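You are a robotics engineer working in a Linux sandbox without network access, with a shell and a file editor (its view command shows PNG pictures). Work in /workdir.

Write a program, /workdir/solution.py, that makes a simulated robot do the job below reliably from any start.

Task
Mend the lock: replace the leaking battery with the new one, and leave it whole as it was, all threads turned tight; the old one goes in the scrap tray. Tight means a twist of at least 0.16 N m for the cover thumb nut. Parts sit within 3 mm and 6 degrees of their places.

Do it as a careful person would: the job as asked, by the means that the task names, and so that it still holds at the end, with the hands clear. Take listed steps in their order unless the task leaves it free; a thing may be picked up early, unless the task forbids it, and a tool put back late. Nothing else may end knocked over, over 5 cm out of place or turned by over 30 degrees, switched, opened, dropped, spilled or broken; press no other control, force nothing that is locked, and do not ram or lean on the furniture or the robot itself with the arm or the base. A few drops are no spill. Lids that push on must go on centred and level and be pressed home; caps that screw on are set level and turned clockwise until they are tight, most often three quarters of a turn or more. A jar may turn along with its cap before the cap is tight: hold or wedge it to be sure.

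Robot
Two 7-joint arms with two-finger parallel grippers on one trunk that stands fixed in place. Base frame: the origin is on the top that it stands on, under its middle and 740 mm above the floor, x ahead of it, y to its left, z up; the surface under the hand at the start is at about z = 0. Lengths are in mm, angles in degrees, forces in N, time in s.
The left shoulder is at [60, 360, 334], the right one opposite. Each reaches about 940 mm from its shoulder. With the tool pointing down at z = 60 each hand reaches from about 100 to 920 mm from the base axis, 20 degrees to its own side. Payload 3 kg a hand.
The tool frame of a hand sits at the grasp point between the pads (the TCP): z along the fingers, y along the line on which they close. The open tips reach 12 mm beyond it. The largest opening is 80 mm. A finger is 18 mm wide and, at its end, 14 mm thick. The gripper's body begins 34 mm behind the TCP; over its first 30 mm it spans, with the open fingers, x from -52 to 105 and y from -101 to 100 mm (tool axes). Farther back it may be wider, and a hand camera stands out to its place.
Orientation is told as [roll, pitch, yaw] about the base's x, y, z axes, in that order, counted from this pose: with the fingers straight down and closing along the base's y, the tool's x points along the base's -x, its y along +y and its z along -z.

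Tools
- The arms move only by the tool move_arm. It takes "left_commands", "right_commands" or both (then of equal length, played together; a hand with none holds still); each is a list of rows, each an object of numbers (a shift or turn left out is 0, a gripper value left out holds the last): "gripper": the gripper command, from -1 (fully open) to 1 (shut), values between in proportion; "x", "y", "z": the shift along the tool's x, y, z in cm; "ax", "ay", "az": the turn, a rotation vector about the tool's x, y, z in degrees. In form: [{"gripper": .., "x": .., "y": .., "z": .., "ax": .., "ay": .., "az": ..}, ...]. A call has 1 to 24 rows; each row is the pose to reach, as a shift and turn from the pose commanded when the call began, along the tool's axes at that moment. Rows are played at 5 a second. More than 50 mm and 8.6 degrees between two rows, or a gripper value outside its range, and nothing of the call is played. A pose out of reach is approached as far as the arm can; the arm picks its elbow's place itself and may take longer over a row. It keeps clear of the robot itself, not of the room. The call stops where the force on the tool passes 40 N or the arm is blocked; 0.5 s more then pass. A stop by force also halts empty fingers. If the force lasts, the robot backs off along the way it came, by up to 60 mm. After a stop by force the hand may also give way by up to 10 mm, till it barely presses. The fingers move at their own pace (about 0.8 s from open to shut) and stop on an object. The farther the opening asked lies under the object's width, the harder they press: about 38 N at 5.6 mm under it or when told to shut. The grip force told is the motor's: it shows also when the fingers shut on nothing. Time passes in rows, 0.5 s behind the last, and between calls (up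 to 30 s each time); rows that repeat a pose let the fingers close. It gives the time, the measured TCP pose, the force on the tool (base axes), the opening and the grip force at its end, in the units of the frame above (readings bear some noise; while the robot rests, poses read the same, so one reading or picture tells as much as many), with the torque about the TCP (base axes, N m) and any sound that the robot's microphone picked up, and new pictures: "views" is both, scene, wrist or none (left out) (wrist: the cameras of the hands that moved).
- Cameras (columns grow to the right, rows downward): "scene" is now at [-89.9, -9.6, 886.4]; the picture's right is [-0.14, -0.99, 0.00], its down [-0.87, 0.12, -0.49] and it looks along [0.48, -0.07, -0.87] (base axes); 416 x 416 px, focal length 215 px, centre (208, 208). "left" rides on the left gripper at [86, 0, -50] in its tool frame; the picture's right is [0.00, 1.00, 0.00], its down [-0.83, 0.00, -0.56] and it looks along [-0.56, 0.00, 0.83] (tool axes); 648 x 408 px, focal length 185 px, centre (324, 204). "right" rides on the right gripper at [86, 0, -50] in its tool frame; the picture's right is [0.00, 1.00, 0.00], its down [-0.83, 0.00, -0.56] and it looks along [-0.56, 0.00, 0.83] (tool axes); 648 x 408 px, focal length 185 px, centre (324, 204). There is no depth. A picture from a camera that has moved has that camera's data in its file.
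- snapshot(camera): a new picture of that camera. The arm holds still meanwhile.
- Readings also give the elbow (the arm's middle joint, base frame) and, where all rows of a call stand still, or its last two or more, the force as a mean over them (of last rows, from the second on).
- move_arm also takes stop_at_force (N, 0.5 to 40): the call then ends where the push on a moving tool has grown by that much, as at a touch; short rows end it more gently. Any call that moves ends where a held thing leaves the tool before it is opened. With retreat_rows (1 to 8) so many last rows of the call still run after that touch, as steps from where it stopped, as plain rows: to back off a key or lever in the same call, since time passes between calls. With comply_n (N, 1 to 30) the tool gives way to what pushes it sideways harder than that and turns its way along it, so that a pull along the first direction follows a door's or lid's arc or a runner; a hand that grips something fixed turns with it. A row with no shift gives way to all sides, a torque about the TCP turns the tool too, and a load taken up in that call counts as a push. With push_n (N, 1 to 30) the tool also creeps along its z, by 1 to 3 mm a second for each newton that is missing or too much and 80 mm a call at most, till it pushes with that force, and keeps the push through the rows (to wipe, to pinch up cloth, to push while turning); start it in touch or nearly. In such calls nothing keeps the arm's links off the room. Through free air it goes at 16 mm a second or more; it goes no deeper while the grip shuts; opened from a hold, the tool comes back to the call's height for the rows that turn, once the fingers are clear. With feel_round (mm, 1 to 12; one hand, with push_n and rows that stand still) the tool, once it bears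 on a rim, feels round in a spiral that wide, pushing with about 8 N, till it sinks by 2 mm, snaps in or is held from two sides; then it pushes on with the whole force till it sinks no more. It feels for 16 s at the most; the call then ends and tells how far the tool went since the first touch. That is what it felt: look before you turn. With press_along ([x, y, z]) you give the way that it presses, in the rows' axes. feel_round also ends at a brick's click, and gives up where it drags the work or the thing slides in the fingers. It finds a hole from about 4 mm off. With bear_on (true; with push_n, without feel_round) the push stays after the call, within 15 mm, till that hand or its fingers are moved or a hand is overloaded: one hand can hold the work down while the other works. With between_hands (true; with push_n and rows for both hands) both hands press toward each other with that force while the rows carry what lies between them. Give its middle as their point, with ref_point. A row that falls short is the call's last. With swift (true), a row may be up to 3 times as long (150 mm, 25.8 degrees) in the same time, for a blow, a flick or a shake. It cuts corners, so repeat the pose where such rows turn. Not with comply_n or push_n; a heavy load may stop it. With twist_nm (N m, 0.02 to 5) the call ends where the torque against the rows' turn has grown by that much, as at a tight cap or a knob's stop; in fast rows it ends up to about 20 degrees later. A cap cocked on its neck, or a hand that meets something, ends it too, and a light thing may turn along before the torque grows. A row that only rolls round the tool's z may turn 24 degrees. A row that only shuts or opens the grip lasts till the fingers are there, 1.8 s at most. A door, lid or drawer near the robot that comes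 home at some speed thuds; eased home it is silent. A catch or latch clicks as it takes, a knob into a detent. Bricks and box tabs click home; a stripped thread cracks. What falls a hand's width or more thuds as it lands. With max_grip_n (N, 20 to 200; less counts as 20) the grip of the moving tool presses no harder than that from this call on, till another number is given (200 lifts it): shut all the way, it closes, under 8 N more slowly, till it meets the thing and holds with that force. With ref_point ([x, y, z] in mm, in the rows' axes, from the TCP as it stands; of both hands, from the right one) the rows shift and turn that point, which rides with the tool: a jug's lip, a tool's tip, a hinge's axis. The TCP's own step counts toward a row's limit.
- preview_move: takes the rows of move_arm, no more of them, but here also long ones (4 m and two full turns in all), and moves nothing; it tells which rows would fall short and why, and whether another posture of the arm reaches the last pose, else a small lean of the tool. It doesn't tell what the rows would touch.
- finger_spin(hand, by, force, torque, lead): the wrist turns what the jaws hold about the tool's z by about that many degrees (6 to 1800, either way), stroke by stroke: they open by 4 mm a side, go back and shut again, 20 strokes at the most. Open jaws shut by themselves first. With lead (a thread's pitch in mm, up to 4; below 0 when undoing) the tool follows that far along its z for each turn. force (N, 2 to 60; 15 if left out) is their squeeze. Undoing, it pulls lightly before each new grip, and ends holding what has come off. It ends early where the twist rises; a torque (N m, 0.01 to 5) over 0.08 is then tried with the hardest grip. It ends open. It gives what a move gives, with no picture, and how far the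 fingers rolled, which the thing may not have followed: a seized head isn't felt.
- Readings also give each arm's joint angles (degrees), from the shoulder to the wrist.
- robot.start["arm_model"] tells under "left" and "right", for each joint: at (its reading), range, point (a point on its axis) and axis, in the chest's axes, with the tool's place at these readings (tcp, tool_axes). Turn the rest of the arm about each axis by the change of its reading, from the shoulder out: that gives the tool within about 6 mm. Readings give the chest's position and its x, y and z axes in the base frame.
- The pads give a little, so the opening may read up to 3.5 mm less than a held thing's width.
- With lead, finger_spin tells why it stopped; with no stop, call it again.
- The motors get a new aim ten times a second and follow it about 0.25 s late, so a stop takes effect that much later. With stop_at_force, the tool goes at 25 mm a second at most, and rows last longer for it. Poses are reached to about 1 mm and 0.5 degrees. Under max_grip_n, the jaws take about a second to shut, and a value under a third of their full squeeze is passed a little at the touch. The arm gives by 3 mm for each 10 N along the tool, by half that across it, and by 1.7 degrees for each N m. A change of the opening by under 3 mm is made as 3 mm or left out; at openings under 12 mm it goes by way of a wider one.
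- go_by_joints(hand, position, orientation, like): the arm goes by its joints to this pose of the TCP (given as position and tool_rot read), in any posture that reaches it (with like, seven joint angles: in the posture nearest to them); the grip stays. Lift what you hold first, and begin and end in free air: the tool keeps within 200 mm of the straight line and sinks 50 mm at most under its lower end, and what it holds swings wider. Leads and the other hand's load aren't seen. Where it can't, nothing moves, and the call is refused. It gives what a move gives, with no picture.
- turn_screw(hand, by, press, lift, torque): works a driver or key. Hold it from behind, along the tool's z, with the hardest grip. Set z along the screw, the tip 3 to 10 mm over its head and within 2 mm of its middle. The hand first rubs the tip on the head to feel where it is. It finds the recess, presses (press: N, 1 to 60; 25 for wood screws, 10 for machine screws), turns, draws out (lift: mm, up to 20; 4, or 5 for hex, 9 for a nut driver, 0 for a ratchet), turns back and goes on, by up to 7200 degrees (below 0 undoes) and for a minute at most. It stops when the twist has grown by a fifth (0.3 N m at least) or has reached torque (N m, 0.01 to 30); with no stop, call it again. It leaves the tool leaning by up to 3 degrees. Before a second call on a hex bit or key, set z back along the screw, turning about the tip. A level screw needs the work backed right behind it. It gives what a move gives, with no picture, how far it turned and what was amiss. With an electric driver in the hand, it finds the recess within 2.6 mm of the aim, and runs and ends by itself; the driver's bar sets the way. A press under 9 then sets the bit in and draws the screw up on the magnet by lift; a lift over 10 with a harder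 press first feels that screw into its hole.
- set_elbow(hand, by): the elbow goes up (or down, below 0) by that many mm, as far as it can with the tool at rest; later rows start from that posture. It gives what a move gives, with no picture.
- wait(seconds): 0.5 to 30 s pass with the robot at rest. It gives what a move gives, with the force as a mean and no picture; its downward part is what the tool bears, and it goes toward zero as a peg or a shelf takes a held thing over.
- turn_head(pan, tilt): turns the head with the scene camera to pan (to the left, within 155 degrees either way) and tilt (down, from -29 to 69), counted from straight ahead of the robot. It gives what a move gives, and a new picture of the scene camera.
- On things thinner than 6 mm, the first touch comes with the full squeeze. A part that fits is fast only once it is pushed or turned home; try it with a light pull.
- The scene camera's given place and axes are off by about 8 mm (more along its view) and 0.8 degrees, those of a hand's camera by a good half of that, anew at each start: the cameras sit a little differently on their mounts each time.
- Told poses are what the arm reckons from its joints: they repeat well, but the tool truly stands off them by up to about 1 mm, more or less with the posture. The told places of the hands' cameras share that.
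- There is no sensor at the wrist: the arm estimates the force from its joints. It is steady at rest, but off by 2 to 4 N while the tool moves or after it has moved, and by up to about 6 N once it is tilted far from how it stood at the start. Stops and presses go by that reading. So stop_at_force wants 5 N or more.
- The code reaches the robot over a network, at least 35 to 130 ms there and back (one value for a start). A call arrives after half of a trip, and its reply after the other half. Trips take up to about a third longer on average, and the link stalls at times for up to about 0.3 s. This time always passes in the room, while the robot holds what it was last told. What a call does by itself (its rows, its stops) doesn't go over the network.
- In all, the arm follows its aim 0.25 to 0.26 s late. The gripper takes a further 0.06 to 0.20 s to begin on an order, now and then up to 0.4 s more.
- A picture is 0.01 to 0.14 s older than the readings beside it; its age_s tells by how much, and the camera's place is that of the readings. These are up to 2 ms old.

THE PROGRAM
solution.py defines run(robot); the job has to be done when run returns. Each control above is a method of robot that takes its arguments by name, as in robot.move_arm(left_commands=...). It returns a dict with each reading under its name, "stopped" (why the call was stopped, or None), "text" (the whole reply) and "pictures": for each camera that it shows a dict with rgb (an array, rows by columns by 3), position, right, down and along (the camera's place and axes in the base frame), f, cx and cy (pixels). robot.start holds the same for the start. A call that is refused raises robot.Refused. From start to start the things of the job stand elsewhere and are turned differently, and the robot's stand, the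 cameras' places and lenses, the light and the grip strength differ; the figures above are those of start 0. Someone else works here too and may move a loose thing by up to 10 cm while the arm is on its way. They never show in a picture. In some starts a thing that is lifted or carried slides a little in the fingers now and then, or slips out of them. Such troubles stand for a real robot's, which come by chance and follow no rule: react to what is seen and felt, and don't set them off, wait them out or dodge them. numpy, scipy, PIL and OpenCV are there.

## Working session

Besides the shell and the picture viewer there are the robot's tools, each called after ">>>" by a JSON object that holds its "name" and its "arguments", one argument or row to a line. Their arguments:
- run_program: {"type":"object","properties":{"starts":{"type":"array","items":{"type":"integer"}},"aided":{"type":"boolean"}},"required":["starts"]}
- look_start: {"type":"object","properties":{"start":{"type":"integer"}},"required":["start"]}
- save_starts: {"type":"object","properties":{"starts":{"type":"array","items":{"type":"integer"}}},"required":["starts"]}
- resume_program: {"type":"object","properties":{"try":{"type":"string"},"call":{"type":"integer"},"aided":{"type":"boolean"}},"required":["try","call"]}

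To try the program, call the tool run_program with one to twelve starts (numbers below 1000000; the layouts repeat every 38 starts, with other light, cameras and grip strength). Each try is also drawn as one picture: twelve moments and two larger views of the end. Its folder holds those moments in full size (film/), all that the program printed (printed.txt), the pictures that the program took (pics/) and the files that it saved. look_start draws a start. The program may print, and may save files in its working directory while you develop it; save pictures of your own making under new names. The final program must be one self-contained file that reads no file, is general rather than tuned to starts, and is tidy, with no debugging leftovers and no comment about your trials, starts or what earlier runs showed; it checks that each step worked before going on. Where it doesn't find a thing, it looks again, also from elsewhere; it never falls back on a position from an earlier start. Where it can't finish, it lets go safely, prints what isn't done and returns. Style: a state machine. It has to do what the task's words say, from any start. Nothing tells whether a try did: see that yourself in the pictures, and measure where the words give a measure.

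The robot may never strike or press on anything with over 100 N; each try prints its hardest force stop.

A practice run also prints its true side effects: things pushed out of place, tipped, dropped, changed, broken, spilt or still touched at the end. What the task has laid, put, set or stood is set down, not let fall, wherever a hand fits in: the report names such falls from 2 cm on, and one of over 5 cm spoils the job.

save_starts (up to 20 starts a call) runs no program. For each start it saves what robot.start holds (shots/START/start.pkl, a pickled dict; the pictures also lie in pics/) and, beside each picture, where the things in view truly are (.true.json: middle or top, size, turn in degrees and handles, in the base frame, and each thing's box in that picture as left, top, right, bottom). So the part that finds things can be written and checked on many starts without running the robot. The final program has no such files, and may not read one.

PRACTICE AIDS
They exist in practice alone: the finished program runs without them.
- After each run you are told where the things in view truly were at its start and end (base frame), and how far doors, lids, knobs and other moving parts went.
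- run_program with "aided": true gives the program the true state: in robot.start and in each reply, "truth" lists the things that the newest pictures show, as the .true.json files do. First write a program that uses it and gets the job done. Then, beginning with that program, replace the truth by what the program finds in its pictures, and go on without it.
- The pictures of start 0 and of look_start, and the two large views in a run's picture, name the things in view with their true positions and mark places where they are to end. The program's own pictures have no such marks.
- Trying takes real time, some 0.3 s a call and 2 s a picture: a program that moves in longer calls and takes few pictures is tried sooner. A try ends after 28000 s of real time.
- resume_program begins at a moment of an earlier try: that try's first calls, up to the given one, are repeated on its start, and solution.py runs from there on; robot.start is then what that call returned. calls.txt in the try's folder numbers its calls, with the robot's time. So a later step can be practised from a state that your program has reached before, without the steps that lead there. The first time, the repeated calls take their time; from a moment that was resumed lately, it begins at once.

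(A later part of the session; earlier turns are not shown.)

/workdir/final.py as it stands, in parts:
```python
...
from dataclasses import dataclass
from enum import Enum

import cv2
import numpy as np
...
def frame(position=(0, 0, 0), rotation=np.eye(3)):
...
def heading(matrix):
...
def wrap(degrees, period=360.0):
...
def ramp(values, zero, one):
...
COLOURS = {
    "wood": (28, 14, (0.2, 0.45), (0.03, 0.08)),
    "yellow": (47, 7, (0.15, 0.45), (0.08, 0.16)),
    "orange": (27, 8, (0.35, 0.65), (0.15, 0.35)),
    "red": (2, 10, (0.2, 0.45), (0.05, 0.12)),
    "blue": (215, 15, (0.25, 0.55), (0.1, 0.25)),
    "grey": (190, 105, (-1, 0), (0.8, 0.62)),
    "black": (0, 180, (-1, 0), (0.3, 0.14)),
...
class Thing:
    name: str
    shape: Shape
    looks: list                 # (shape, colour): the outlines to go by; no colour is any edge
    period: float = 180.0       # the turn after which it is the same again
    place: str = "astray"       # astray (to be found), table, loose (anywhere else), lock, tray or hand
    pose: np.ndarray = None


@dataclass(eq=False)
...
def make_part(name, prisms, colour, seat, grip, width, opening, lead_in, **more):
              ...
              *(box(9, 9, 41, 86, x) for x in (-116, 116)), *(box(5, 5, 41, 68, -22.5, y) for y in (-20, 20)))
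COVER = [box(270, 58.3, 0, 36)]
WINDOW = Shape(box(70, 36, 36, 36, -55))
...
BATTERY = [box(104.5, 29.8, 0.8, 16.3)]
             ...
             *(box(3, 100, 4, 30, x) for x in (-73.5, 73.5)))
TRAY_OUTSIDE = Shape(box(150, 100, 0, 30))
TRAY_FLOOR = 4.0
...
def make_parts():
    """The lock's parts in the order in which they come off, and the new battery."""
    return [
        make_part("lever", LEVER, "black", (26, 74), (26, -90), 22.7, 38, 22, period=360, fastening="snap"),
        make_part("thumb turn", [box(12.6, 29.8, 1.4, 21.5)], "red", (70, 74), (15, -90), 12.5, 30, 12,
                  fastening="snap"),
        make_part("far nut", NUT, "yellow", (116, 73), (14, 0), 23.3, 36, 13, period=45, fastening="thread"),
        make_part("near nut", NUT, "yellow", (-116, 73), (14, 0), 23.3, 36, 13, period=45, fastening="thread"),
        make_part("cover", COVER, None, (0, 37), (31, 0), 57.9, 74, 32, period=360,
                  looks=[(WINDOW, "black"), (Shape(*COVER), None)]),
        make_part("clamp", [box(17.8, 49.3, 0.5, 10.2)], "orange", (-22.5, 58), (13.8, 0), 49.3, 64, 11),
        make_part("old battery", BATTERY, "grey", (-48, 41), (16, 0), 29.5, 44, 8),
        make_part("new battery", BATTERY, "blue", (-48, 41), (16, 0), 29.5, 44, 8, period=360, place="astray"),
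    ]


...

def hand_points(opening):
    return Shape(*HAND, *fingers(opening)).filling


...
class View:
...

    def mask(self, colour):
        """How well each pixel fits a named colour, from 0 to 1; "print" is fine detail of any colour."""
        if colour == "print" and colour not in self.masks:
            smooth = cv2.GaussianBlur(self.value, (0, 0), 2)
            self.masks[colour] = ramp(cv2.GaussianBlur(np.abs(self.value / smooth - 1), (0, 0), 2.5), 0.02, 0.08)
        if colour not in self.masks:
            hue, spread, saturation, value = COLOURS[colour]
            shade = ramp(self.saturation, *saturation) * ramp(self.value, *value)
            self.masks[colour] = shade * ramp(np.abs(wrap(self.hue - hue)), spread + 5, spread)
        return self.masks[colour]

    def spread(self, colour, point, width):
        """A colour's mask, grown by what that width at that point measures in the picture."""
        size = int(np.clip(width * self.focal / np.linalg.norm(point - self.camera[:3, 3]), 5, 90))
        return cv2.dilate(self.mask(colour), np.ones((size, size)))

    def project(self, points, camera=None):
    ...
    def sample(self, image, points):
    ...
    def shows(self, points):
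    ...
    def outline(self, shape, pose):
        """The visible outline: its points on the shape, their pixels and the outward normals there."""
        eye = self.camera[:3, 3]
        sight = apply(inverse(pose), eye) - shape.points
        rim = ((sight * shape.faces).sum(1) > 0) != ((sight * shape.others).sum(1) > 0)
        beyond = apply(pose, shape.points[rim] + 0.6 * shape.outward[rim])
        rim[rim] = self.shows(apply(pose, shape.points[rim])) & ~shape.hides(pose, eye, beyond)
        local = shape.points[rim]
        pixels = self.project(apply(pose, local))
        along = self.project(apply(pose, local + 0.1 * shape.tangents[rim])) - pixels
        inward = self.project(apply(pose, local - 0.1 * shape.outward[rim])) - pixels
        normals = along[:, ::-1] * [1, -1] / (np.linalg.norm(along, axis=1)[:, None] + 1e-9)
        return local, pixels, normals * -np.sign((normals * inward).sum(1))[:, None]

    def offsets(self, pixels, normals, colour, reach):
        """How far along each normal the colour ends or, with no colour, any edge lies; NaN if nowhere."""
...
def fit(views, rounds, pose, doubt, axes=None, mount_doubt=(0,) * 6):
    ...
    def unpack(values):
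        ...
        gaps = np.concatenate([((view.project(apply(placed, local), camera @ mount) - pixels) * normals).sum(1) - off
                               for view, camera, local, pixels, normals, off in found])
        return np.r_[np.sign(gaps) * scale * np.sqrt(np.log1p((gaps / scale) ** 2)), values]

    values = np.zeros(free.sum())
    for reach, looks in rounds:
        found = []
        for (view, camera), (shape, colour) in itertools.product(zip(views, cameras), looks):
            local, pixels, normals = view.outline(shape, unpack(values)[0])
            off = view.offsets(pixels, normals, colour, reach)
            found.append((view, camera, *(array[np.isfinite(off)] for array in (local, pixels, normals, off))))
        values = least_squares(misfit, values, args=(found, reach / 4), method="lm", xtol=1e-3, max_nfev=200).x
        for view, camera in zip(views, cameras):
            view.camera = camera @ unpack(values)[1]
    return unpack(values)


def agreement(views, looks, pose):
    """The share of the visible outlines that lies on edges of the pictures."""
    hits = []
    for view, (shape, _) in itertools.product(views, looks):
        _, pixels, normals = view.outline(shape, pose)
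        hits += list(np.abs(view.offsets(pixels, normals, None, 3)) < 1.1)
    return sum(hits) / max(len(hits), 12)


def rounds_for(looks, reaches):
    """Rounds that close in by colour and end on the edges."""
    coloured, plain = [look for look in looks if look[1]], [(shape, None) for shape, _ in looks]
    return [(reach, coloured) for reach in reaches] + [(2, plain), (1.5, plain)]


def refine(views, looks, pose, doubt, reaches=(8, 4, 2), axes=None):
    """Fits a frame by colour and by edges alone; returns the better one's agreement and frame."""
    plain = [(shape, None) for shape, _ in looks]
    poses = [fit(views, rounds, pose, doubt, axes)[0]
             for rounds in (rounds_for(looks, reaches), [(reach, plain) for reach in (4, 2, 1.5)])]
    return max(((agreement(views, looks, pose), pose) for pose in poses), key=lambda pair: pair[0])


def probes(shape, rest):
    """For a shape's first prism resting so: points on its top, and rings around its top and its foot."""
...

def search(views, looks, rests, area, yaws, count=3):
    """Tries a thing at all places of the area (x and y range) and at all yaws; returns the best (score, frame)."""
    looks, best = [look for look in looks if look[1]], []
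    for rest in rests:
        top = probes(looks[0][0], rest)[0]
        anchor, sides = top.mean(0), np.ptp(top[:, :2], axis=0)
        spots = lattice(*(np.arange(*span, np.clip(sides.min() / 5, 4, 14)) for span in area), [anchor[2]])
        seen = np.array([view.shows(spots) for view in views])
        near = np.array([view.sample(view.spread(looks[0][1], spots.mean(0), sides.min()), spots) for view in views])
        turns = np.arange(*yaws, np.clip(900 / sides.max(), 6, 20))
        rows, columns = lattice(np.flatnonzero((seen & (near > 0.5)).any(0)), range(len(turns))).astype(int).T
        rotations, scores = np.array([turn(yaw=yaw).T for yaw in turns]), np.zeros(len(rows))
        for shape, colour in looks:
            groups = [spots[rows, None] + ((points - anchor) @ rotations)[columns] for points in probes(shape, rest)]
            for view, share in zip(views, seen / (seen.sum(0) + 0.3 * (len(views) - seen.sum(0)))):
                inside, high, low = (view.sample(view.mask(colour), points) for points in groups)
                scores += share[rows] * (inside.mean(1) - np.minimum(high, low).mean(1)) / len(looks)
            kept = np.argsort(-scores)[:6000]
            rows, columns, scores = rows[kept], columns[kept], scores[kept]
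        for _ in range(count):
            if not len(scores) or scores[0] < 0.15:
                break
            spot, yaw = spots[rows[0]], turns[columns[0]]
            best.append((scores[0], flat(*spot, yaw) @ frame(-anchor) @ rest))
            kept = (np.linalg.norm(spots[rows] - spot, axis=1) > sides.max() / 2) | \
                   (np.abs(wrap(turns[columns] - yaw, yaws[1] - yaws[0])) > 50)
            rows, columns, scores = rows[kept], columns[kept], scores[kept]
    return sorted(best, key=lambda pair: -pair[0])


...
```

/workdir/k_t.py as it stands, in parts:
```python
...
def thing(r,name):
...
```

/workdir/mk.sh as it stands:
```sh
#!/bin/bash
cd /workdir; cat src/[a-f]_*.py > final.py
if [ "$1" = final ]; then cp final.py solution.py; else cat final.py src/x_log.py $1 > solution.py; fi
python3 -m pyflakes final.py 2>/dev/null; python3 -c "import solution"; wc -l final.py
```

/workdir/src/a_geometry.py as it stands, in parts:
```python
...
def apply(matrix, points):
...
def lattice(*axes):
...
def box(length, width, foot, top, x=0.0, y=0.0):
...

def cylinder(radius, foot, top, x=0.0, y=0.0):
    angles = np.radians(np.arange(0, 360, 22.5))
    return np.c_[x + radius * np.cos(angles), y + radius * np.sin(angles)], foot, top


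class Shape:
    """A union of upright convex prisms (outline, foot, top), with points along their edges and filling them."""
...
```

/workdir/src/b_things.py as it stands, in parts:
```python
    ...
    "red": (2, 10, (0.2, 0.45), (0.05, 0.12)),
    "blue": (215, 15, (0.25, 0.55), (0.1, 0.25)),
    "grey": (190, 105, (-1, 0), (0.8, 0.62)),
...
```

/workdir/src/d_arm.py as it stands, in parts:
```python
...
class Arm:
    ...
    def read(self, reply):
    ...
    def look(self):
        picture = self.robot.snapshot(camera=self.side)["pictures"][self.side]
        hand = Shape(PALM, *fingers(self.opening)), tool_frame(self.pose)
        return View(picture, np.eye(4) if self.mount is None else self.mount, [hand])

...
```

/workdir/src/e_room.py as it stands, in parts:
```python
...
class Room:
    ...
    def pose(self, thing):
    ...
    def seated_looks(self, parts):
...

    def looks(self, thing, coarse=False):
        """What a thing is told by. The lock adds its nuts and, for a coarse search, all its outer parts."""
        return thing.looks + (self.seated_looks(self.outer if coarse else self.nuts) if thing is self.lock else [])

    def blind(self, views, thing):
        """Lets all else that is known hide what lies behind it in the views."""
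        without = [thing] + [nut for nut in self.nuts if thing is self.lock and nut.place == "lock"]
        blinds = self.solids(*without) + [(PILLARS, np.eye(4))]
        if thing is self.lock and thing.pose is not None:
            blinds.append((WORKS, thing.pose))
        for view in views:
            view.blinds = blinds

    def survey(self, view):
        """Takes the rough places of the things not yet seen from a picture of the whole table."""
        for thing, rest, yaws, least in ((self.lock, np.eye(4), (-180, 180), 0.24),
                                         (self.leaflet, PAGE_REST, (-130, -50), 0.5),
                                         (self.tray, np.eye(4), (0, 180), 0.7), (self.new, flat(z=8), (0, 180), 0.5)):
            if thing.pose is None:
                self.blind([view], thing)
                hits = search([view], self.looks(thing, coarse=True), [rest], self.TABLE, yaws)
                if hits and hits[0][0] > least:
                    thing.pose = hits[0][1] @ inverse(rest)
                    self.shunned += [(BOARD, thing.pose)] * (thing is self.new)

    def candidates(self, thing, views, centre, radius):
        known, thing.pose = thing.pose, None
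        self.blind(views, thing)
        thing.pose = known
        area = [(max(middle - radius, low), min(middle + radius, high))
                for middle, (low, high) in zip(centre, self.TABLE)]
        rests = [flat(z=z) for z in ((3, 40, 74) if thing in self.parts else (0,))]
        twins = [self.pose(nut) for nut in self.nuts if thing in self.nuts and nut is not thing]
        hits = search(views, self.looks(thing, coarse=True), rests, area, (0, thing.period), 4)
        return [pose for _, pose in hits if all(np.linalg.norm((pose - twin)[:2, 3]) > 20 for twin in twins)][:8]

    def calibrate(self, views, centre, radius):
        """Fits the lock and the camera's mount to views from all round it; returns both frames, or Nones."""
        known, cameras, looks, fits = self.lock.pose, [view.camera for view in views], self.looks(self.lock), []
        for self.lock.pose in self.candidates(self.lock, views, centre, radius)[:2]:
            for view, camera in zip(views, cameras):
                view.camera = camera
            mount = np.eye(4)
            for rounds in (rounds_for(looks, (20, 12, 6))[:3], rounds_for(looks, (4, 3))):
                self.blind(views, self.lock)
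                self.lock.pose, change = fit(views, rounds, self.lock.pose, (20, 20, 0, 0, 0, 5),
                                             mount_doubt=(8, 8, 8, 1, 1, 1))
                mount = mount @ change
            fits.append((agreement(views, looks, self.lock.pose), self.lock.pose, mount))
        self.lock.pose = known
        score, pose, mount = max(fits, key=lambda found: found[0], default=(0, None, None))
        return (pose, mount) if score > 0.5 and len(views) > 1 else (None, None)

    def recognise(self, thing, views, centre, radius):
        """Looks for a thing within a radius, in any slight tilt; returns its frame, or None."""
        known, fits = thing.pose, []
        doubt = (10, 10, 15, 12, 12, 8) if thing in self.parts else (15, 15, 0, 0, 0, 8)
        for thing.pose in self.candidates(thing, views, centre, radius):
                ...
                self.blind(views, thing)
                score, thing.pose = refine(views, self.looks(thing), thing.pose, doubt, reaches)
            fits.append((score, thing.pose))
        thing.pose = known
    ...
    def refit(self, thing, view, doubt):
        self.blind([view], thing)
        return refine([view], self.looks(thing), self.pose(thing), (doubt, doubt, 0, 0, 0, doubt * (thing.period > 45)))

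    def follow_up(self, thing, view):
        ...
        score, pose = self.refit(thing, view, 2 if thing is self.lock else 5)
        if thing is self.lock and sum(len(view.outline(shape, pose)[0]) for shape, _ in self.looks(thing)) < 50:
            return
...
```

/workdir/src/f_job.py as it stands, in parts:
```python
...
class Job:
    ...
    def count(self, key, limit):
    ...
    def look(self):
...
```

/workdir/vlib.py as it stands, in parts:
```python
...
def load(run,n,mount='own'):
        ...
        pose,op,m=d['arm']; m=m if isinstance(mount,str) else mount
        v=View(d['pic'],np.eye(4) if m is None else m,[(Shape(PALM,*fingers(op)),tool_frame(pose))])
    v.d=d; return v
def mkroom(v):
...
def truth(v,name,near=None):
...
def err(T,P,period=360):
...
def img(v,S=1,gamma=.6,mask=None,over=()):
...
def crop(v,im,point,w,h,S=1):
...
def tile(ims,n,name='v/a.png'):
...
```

View /workdir/v/a.png

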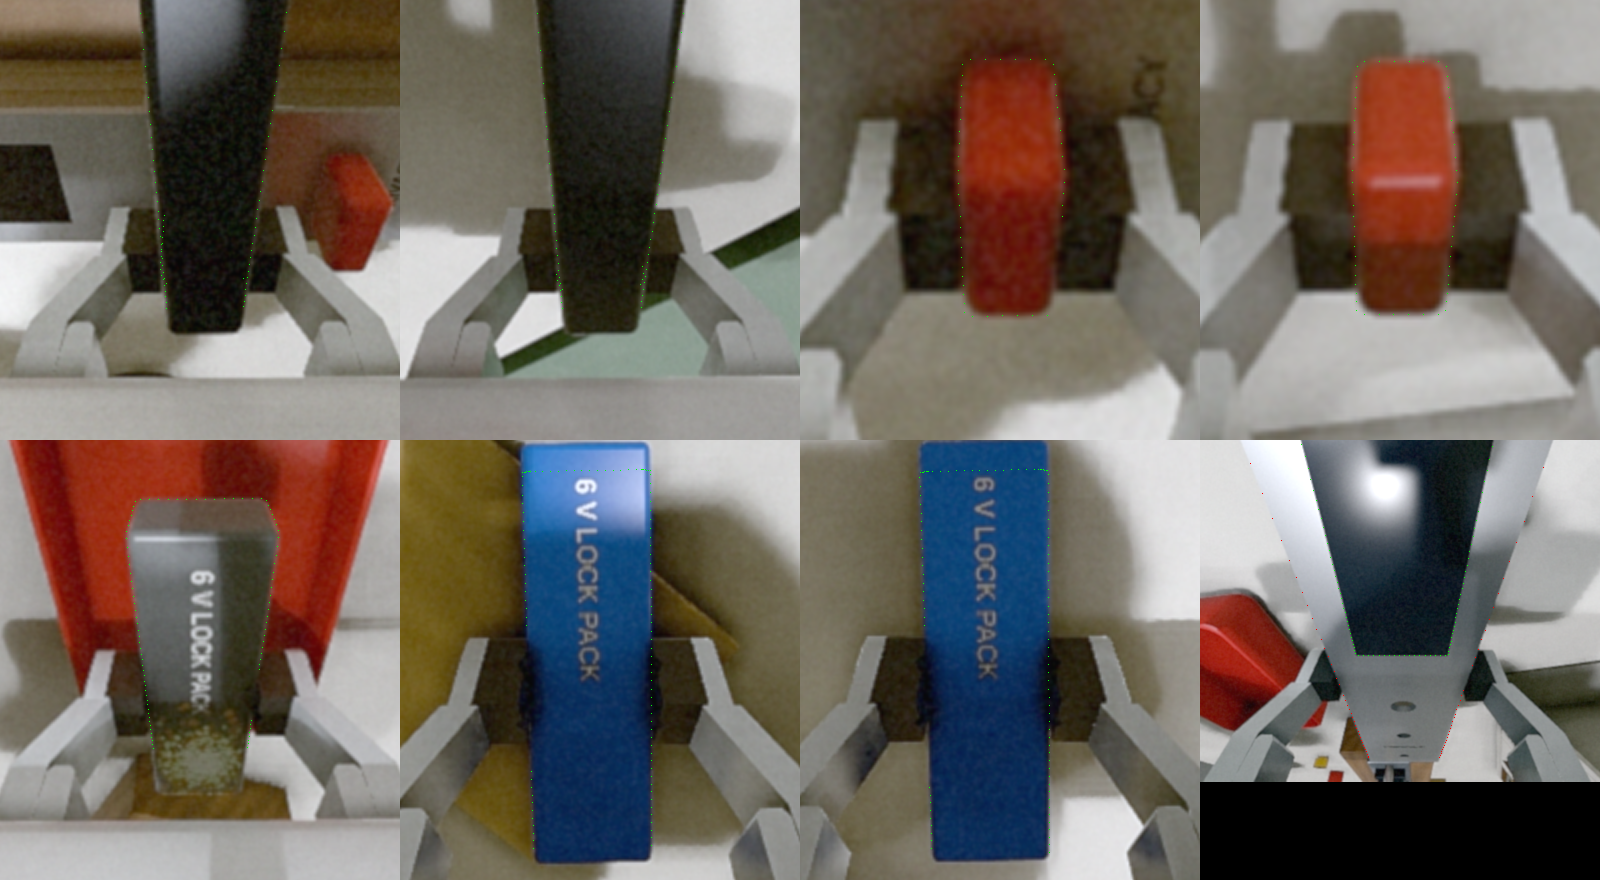

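```bash
cd /workdir && sed -i 's/^PALM = .*\n//; /^PALM = /d' src/b_things.py && sed -i 's/Shape(PALM, \*fingers/Shape(*HAND[:2], *fingers/' src/d_arm.py && sed -i 's/Shape(PALM,\*fingers/Shape(*HAND[:2],*fingers/' vlib.py && ./mk.sh && cat > t2.py <<'E'
exec(open('vlib.py').read())
ims=[]
for run,ns in (('018_start0',(36,37,38)),('018_start0',(54,55,56)),('018_start14',(5,6,7))):
    vs=[load(run,n) for n in ns]; r=mkroom(vs[0]); th=r.lock if ns[0]>9 else r.tray; T=truth(vs[0],th.name)
    c=r.candidates(th,vs,T[:2,3],150); print([err(T,p) for p in c], [np.round(v.d['arm'][0]).tolist() for v in vs])
    th.pose=T; r.blind(vs,th)
    for v in vs:
        im=img(v,1,over=[(th.looks[0][0],T)]+[(th.looks[0][0],p) for p in c[:1]]); m=v.mask(th.looks[0][1])
        im[...,0]=np.maximum(im[...,0],(m*150).astype(np.uint8)); ims.append(im[:,60:-60])
tile(ims,3)
E
python3 t2.py
```

```text
1265 final.py
['97.0 -2.2 0.0 y-5.0 t0', '97.0 -2.2 0.0 y175.0 t0', '-89.8 -2.3 0.0 y-179.0 t0', '-89.8 -2.3 0.0 y1.0 t0'] [[355.0, -109.0, 170.0, 0.0, 0.0, -15.0], [356.0, -109.0, 216.0, 0.0, 0.0, 90.0], [356.0, -108.0, 180.0, -0.0, -0.0, 185.0]]
['97.0 -2.2 0.0 y175.0 t0', '97.0 -2.2 0.0 y-5.0 t0', '-24.7 27.1 0.0 y19.0 t0', '-24.7 27.1 0.0 y-161.0 t0'] [[356.0, -110.0, 171.0, 0.0, 0.0, -15.0], [355.0, -110.0, 215.0, 0.0, -0.0, 90.0], [355.0, -109.0, 180.0, 0.0, 0.0, 185.0]]
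['-4.6 3.2 0.0 y-177.5 t0', '-20.9 14.6 0.0 y-95.0 t0', '39.2 -3.2 0.0 y107.5 t0', '-73.6 -8.9 0.0 y-177.5 t0'] [[397.0, 312.0, 140.0, 0.0, 0.0, -153.0], [398.0, 311.0, 175.0, 0.0, -0.0, -58.0], [398.0, 311.0, 129.0, 0.0, 0.0, 47.0]]
```

View /workdir/v/a.png

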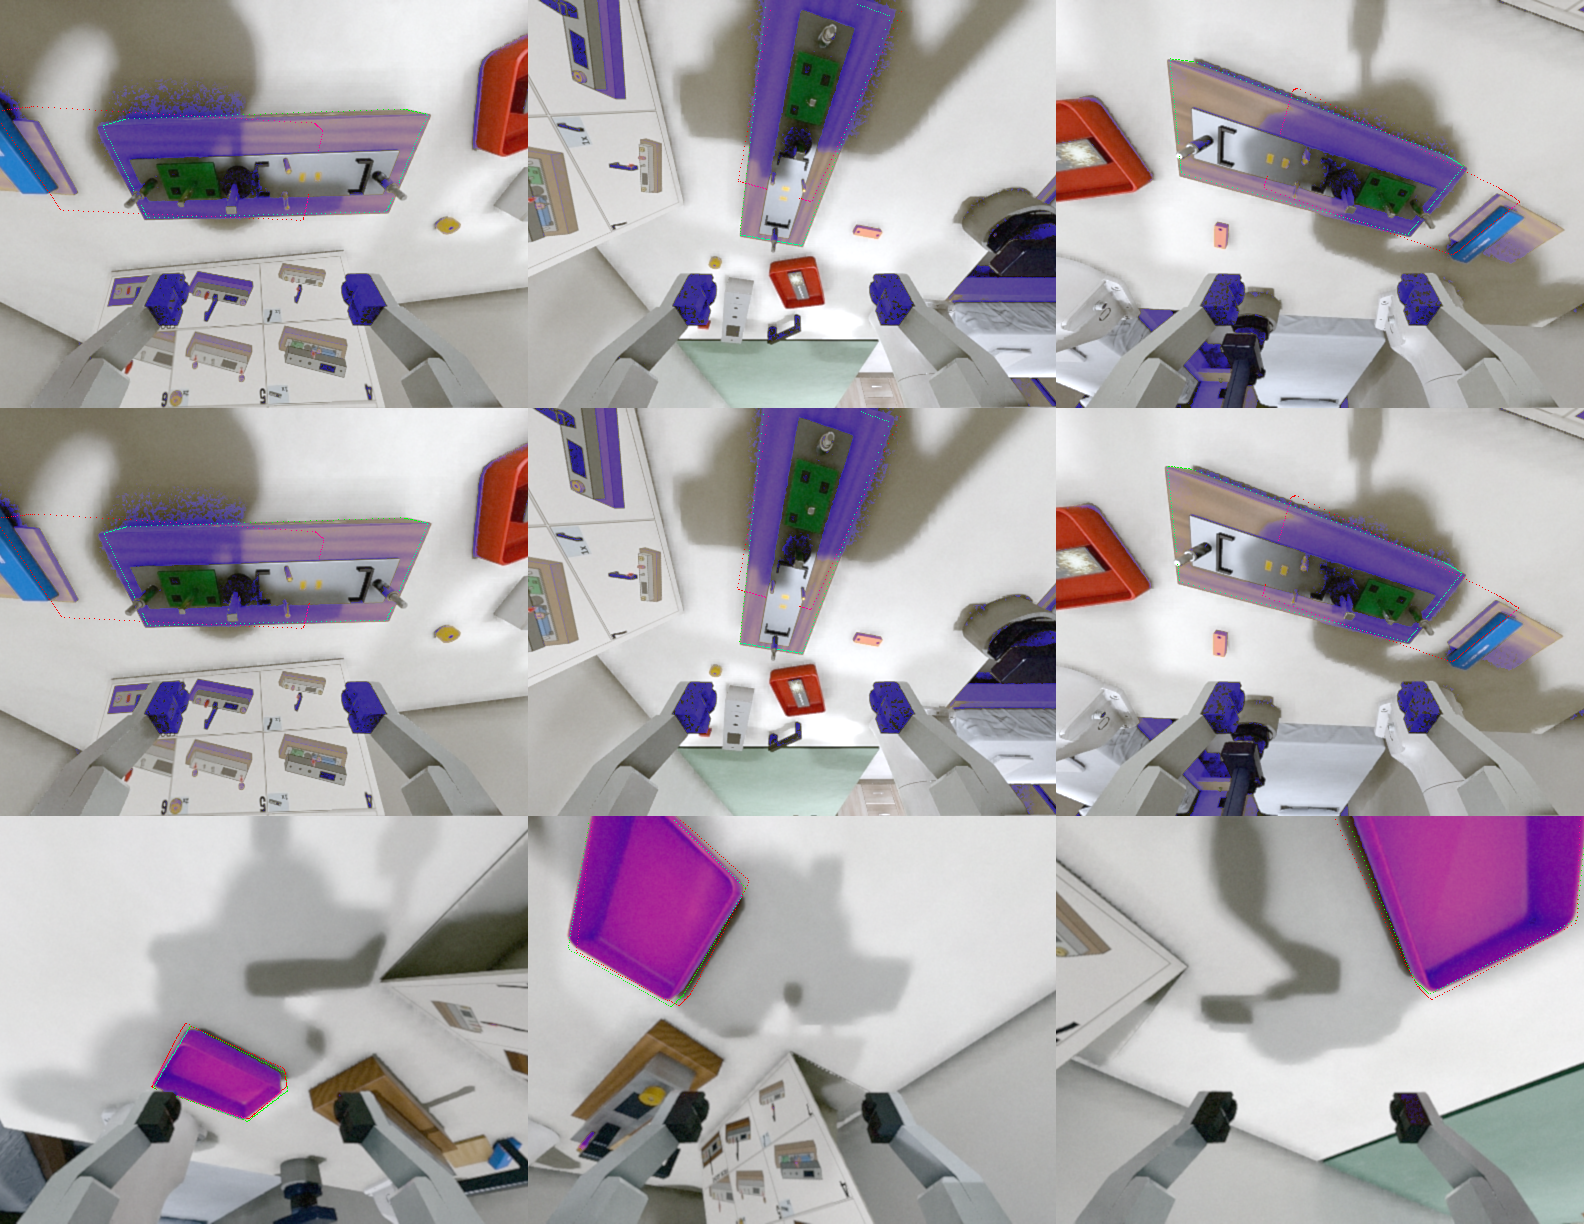

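```bash
cd /workdir && python3 - <<'E'
p='src/b_things.py'; s=open(p).read()
s=s.replace('''    "blue": (215''','''    "green": (135, 30, (0.25, 0.5), (0.02, 0.05)),
    "blue": (215''')
open(p,'w').write(s)
p='src/a_geometry.py'; s=open(p).read()
s=s.replace('''def cylinder(''','''def rounded(length, width, radius, foot, top):
    angles = np.radians(lattice(range(0, 360, 90), (0, 45, 90)))
    middles = np.sign(np.c_[np.cos(angles[:, 0] + 1), np.sin(angles[:, 0] + 1)]) * (np.array([length, width]) / 2 - radius)
    return middles + radius * np.c_[np.cos(angles.sum(1)), np.sin(angles.sum(1))], foot, top


def cylinder(''')
open(p,'w').write(s)
E
./mk.sh; cat > t2.py <<'E'
exec(open('vlib.py').read())
from scipy.optimize import minimize
def tune(make,x0,colour,data):
    def cost(x):
        sh=make(*x); c=[]
        for v,P in data:
            _,px,n=v.outline(sh,P); o=v.offsets(px,n,colour,4); c+=list(np.minimum(np.abs(np.nan_to_num(o,nan=3)),3)**1.2)
        return np.mean(c)
    r=minimize(cost,x0,method='Nelder-Mead',options=dict(initial_simplex=np.vstack([x0,x0+2*np.eye(len(x0))]),maxfev=160)); print(np.round(r.x,1),round(r.fun,2),round(cost(x0),2))
data=[]
for run,ns in (('018_start0',(42,43,44)),('018_start0',(36,37,38)),('018_start14',(62,63,64))):
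    vs=[load(run,n) for n in ns]; r=mkroom(vs[0]); r.candidates=lambda *a:[truth(vs[0],'lock')]
    P,m=r.calibrate(vs,None,None); print(err(truth(vs[0],'lock'),P),m is not None and np.round(m[:3,3],1))
    for v in vs: v.blinds=[]
    data+=[(v,P) for v in vs]
    for v in vs[:1]:
        for q in ([-100,40,36],[100,40,36],[-100,-40,36],[100,-40,36],[60,12,46]): print([round(float(v.sample(c,apply(P,q))),2) for c in (v.hue,v.saturation,v.value)],end='')
        print()
for c in ('green',None): tune(lambda l,w,x,t:Shape(box(l,w,t-1.6,t,x)),np.array([56,36,70,46.]),c,data)
tune(lambda l,w,t:Shape(box(l,w,36,t)),np.array([262,49,41.]),None,data)
data=[]
for run,ns in (('018_start0',(5,6,7)),('018_start7',(42,43,44)),('018_start7',(5,6,7))):
    vs=[load(run,n) for n in ns]; r=mkroom(vs[0]); T=truth(vs[0],'scrap tray'); P=refine(vs,r.tray.looks,T,(5,5,0,0,0,3))[1]; data+=[(v,P) for v in vs]
for c in ('red',None): tune(lambda l,w,r,f,t:Shape(rounded(l,w,r,f,t)),np.array([150,100,10,5,29.]),c,data)
E
python3 t2.py
```

```text
1272 final.py
1.2 -0.5 0.0 y-0.0 t0 [-1.4 -4.1  4.6]
[33.69, 0.67, 0.53][33.16, 0.84, 0.26][28.77, 0.52, 0.6][32.33, 0.87, 0.22][120.31, 0.44, 0.05]
1.1 -0.4 0.0 y-0.0 t0 [-0.1 -3.2  4.7]
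[33.78, 0.71, 0.51][32.78, 0.83, 0.26][30.74, 0.59, 0.57][31.79, 0.82, 0.22][77.92, 0.48, 0.05]
0.0 -0.1 0.0 y0.0 t0 [-0.3 -1.7 -4.3]
[31.1, 0.67, 0.47][32.33, 0.82, 0.25][29.59, 0.6, 0.49][31.59, 0.82, 0.19][131.92, 0.63, 0.06]
[57.2 40.7 76.2 43.6] 0.62 2.91
[49.5 40.8 73.4 45. ] 1.24 2.65
[260.7  47.9  41.2] 0.72 0.86
[150.8 100.6  10.    7.4  28.7] 0.38 0.46
[150.1 100.1   9.3   5.   28.5] 0.31 0.34
```

```bash
cd /workdir && python3 - <<'E'
def edit(p,*pairs):
    s=open(p).read()
    for a,b in pairs:
        assert s.count(a)==1,(p,a,s.count(a))
        s=s.replace(a,b)
    open(p,'w').write(s)
def between(p,a,b,new):
    s=open(p).read(); i=s.index(a); j=s.index(b,i) if b else len(s); open(p,'w').write(s[:i]+new+s[j:])
open('ed.py','w').write('''def edit(p,*pairs):
    s=open(p).read()
    for a,b in pairs:
        assert s.count(a)==1,(p,a,s.count(a))
        s=s.replace(a,b)
    open(p,'w').write(s)
def between(p,a,b,new):
    s=open(p).read(); i=s.index(a); j=s.index(b,i) if b else len(s); open(p,'w').write(s[:i]+new+s[j:])
A,B,C,D,E,F,X=['/workdir/src/'+n+'.py' for n in ('a_geometry','b_things','c_vision','d_arm','e_room','f_job','x_log')]
''')
exec(open('ed.py').read())
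edit(A,("from enum import Enum\n","from enum import Enum\nfrom functools import lru_cache\n"),
 ('''    middles = np.sign(np.c_[np.cos(angles[:, 0] + 1), np.sin(angles[:, 0] + 1)]) * (np.array([length, width]) / 2 - radius)
    return middles + radius * np.c_[np.cos(angles.sum(1)), np.sin(angles.sum(1))], foot, top
''','''    middles = box(length - 2 * radius, width - 2 * radius, foot, top)[0].repeat(3, 0)
    return middles + radius * np.c_[np.cos(angles), np.sin(angles)], foot, top
'''),("range(0, 360, 90), (0, 45, 90)))","range(0, 360, 90), (0, 45, 90)).sum(1))"))
edit(B,('"grey": (190, 105, (-1, 0), (0.8, 0.62)),','"grey": (0, 180, (0.55, 0.4), (0.8, 0.62)),'),
 ("    pose: np.ndarray = None\n","    pose: np.ndarray = None\n    marks: tuple = ()           # (shape, colour): patches to know it by that have no sharp outline\n"),
 ("TRAY_OUTSIDE = Shape(box(150, 100, 0, 30))","TRAY_OUTSIDE = Shape(rounded(150.4, 100.3, 10, 6, 28.7))"),
 ("COVER = [","CIRCUIT = Shape(box(57, 41, 42, 43.6, 76))\nCOVER = ["),
 ("NUT = [","LABEL_AND_CRUST = Shape(box(92, 6, 16.3, 16.3))\nNUT = ["),
 ('''make_part("old battery", BATTERY, "grey", (-48, 41), (16, 0), 29.5, 44, 8),''','''make_part("old battery", BATTERY, None, (-48, 41), (16, 0), 29.5, 44, 8,
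                  marks=((Shape(*BATTERY), "grey"), (LABEL_AND_CRUST, "light"))),'''),
 ("def hand_points","@lru_cache\ndef hand_points"))
between(C,"    def mask(self","    def spread",'''    def mask(self, colour):
        """How well each pixel fits a colour, from 0 to 1. "print" is fine detail, "light" lighter than what is near."""
        if colour not in self.masks:
            if colour == "print":
                detail = np.abs(self.value / cv2.GaussianBlur(self.value, (0, 0), 2) - 1)
                self.masks[colour] = ramp(cv2.GaussianBlur(detail, (0, 0), 2.5), 0.02, 0.08)
            elif colour == "light":
                ground = cv2.morphologyEx(self.value, cv2.MORPH_OPEN, np.ones((19, 19)))
                self.masks[colour] = ramp(cv2.GaussianBlur(self.value / ground, (0, 0), 1.5), 1.15, 1.5)
            else:
                hue, spread, saturation, value = COLOURS[colour]
                shade = ramp(self.saturation, *saturation) * ramp(self.value, *value)
                self.masks[colour] = shade * ramp(np.abs(wrap(self.hue - hue)), spread + 5, spread)
        return self.masks[colour]

''')
edit(C,("        return local, pixels, normals * -np.sign((normals * inward).sum(1))[:, None]","        return rim, pixels, normals * -np.sign((normals * inward).sum(1))[:, None]"),
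 ('"""The visible outline: its points on the shape, their pixels and the outward normals there."""','"""The visible outline: which points of the shape are on it, their pixels and the outward normals there."""'),
 ("""            local, pixels, normals = view.outline(shape, unpack(values)[0])
            off = view.offsets(pixels, normals, colour, reach)
            found.append((view, camera, *(array[np.isfinite(off)] for array in (local, pixels, normals, off))))
""","""            rim, pixels, normals = view.outline(shape, unpack(values)[0])
            off = view.offsets(pixels, normals, colour, reach)
            found.append((view, camera, *(each[np.isfinite(off)] for each in (shape.points[rim], pixels, normals, off))))
"""))
between(C,"def agreement","def refine",'''def agreement(views, looks, pose):
    """The share of the visible outlines that lies on edges of the pictures; sides and ends count alike."""
    hits, ends = [], []
    for view, (shape, _) in itertools.product(views, looks):
        rim, pixels, normals = view.outline(shape, pose)
        hits += list(np.abs(view.offsets(pixels, normals, None, 3)) < 1.1)
        ends += list(np.abs(shape.tangents[rim, 0]) < 0.7)
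    hits, ends, share = np.array(hits, bool), np.array(ends, bool), sum(hits) / max(len(hits), 12)
    return np.sqrt(np.prod([(hits[group].sum() + 4 * share) / (group.sum() + 4) for group in (ends, ~ends)]))


def rounds_for(looks, reaches):
    """Rounds that close in, by colour where there is one, and end on the edges."""
    coloured, plain = [look for look in looks if look[1]], [(shape, None) for shape, _ in looks]
    return [(reach, coloured or plain) for reach in reaches] + [(2, plain), (1.5, plain)]


''')
edit(C,('''def search(views, looks,''','''def likeness(views, marks, pose):
    """How much more the visible marks show their colours than what is next to them does."""
    contrasts = []
    for shape, colour in marks:
        groups, inside, outside = probes(shape, pose), [], []
        for view in views:
            top, high, low = (view.sample(view.mask(colour), points) for points in groups)
            inside += list(top[view.shows(groups[0])])
            outside += list(np.minimum(high, low)[view.shows(groups[1])])
        contrasts += [np.mean(inside) - np.mean(outside or 0)] if inside else []
    return np.mean(contrasts or 0)


def search(views, marks,'''),
 ("    looks, best = [look for look in looks if look[1]], []\n","    best = []\n"),
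 ("probes(looks[0][0], rest)","probes(marks[0][0], rest)"),("spread(looks[0][1]","spread(marks[0][1]"),
 ("        for shape, colour in looks:\n            groups = [spots","        for shape, colour in marks:\n            groups = [spots"),("/ len(looks)","/ len(marks)"))
between(E,"    def looks(self","    def blind",'''    def looks(self, thing):
        """The outlines to which a thing is fitted. The lock adds its nuts."""
        return thing.looks + (self.seated_looks(self.nuts) if thing is self.lock else [])

    def marks(self, thing):
        """The coloured patches by which a thing is known. The lock adds its outer parts or what they cover."""
        marks = [*thing.looks, *thing.marks]
        if thing is self.lock:
            marks += self.seated_looks(self.outer) + [(CIRCUIT, "green")] * (self.cover.place != "lock")
        return [mark for mark in marks if mark[1]]

    def rate(self, thing, views, pose):
        """How sure it is, from 0 to 1, that the views show a thing at a frame."""
        for view in views:
            view.blinds = []
        like = likeness(views, self.marks(thing), pose) if thing is self.lock else None
        self.blind(views, thing)
        like = likeness(views, self.marks(thing), pose) if like is None else like
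        self.last = agreement(views, self.looks(thing), pose), like
        return self.last[0] * ramp(like, 0.05, 0.35)

''')
edit(E,("self.looks(thing, coarse=True), [rest]","self.marks(thing), [rest]"),("self.looks(thing, coarse=True), rests","self.marks(thing), rests"),
 ("""        return [pose for _, pose in hits if all(np.linalg.norm((pose - twin)[:2, 3]) > 20 for twin in twins)][:8]""",
  """        poses = [known] * (known is not None) + [pose for _, pose in hits]
        return [pose for pose in poses if all(np.linalg.norm((pose - twin)[:2, 3]) > 20 for twin in twins)][:8]"""),
 ("radius)[:2]:","radius)[:3]:"),
 ("fits.append((agreement(views, looks, self.lock.pose),","fits.append((self.rate(self.lock, views, self.lock.pose),"),
 ("""                score, thing.pose = refine(views, self.looks(thing), thing.pose, doubt, reaches)
            fits.append((score, thing.pose))""","""                thing.pose = refine(views, self.looks(thing), thing.pose, doubt, reaches)
            fits.append((self.rate(thing, views, thing.pose), thing.pose))"""),
 ("""        return refine([view], self.looks(thing), self.pose(thing), (doubt, doubt, 0, 0, 0, doubt * (thing.period > 45)))""",
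  """        pose = refine([view], self.looks(thing), self.pose(thing), (doubt, doubt, 0, 0, 0, doubt * (thing.period > 45)))
        return self.rate(thing, [view], pose), pose"""),
 ("sum(len(view.outline(shape, pose)[0])","sum(view.outline(shape, pose)[0].sum()"))
edit(C,("returns the better one's agreement and frame","returns the better of the two"),
 ("    return max(((agreement(views, looks, pose), pose) for pose in poses), key=lambda pair: pair[0])","    return max(poses, key=lambda pose: agreement(views, looks, pose))"))
E
./mk.sh; cat > t2.py <<'E'
exec(open('vlib.py').read())
import sys
def go(a):
    run,ns,name,rad=a
    vs=[load(run,n) for n in ns]; r=mkroom(vs[0]); th=r.by[name]; T=next((t for t in (truth(v,name) for v in vs) if t is not None),None)
    L=next((t for t in (truth(v,'lock') for v in vs) if t is not None),None)
    if L is not None and abs(wrap(heading(L)-heading(r.lock.pose)))>90: r.lock.pose=L
    th.place='astray'; th.pose=None; out=[]; rate=r.rate
    def spy(t,v,p): s=rate(t,v,p); out.append((s,'%.2f/%.2f'%r.last+('*' if T is not None and np.linalg.norm((p-T)[:2,3])<5 else ''))); return s
    r.rate=spy; t0=time.time(); c=vs[0].d['arm'][0][:2]
    P=r.calibrate(vs,c,rad)[0] if vs[0].d['arm'][2] is None else r.recognise(th,vs,c,rad)
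    return f'{run[3:]} {ns[0]} {name}: {err(T,P,th.period)} | '+' '.join(o[1] for o in sorted(out)[::-1])+' %.0fs'%(time.time()-t0)
def R(n): return (n-2,n-1,n)
jobs=[('018_start0',R(n),'lock',150) for n in (4,38,41,47,56)]+[('018_start14',R(64),'lock',150)]
jobs+=[('018_start7',R(n),'old battery',r) for n,r in ((51,150),(54,320),(57,150),(61,150))]+[('018_start14',R(n),'old battery',r) for n,r in ((68,150),(71,320),(74,320),(77,150),(81,150),(87,150))]
jobs+=[('018_start14',R(n),'scrap tray',200) for n in (7,10)]+[('018_start0',R(7),'scrap tray',150),('018_start7',R(28),'cover',150),('018_start0',R(59),'new battery',150)]
from multiprocessing import Pool
for l in Pool(2).map(go,jobs,1): print(l)
E
OMP_NUM_THREADS=1 OPENBLAS_NUM_THREADS=1 python3 t2.py
```

```text
1316 final.py
_start0 2 lock: 0.2 -0.0 0.0 y0.1 t0 | 0.93/0.67* 0.91/0.33* 2s
_start0 36 lock: 1.1 -0.4 0.0 y-0.2 t0 | 0.90/0.68* 0.23/0.50 0.08/0.39 2s
_start0 39 lock: 1.2 -0.5 0.0 y-0.5 t0 | 0.87/0.65* 0.23/0.37 0.38/0.19 2s
_start0 45 lock: 1.3 -0.3 0.0 y0.3 t0 | 0.92/0.68* 0.23/0.51 0.19/0.31 2s
_start0 54 lock: 1.2 -0.4 0.0 y0.4 t0 | 0.93/0.66* 0.22/0.43 0.22/0.34 2s
_start14 62 lock: 0.0 -0.1 0.0 y0.0 t0 | 0.91/0.67* 0.34/0.46 0.45/0.20 2s
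_start7 49 old battery: 109.5 -77.2 72.5 y-19.8 t10 | 0.54/0.35 0.50/0.46* 0.34/0.47 0.32/0.30 0.26/0.28 0.22/0.25 0.28/0.16 0.24/0.15 7s
_start7 52 old battery: -60.9 -274.2 -8.1 y-66.5 t24 | 0.51/0.40 0.56/0.31 0.45/0.31 0.28/0.25 0.31/0.19 0.26/0.13 0.26/0.13 0.61/0.07 13s
_start7 55 old battery: None | 0.27/0.25 0.21/0.28 0.20/0.28 0.20/0.21 0.21/0.20 0.26/0.15 0.31/0.12 0.43/0.08 7s
_start7 59 old battery: None | 0.48/0.19 0.22/0.41 0.20/0.29 0.20/0.25 0.20/0.17 0.12/0.24 0.19/0.17 0.18/0.17 8s
_start14 66 old battery: None | 0.40/0.42 0.32/0.28 0.28/0.25 0.23/0.23 0.15/0.32 0.16/0.30 0.25/0.02 0.19/0.03 8s
_start14 69 old battery: None | 0.44/0.34 0.38/0.34 0.31/0.37 0.38/0.29 0.47/0.16 0.20/0.25 0.37/0.10 0.33/0.11 13s
_start14 72 old battery: None | 0.45/0.65 0.44/0.60 0.53/0.29 0.36/0.42 0.39/0.32 0.40/0.28 0.28/0.26 0.42/-0.02 15s
_start14 75 old battery: 56.9 189.8 -0.7 y59.0 t11 | 0.63/0.38 0.35/0.39 0.35/0.26 0.49/0.17 0.18/0.35 0.30/0.22 0.22/0.23 0.12/0.32 8s
_start14 79 old battery: None | 0.37/0.49 0.38/0.24 0.29/0.25 0.23/0.26 0.18/0.25 0.38/0.08 0.23/0.08 0.41/0.05 9s
_start14 85 old battery: None | 0.35/0.61 0.35/0.36 0.40/0.27 0.29/0.34 0.27/0.21 0.20/0.25 0.31/0.10 0.29/0.04 8s
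_start14 5 scrap tray: -3.2 -0.9 0.0 y-1.6 t0 | 0.85/1.00* 0.28/0.65 0.19/0.56* 0.15/0.67* 2s
_start14 8 scrap tray: -3.0 -1.1 0.0 y-1.7 t0 | 0.97/1.00* 0.50/0.48 0.32/0.53 0.21/0.63 2s
_start0 5 scrap tray: 0.0 -0.4 0.0 y0.3 t0 | 0.99/1.00* 0.43/0.46 0.38/0.53 0.13/0.48 1s
_start7 26 cover: -1.5 4.4 16.6 y-0.9 t17 | 0.93/0.90* 0.93/0.90* 0.61/0.90 0.61/0.90 0.23/0.35 0.23/0.25 0.20/0.16 0.23/0.10 9s
_start0 57 new battery: -0.2 0.6 0.4 y-0.3 t1 | 0.84/0.90* 0.84/0.90* 0.83/0.90* 0.83/0.90* 0.62/0.89* 0.34/0.52 0.34/0.46 0.18/0.48 5s
```

```bash
cd /workdir && cat > t2.py <<'E'
exec(open('vlib.py').read())
ims=[]
for run,ns in (('018_start7',(49,50,51,52)),('018_start14',(66,68,69,75))):
  for n in ns:
    v=load(run,n); T=truth(v,'old battery')
    if T is None: continue
    c=apply(T,[0,0,16]); 
    im=img(v,3); m=img(v,3,mask='light'); m[...,0]=img(v,3,mask='grey')[...,0]//2
    ims+=[crop(v,im,c,390,260,3),crop(v,m,c,390,260,3)]
tile(ims,4)
E
python3 t2.py
```

```text
(no output)
```

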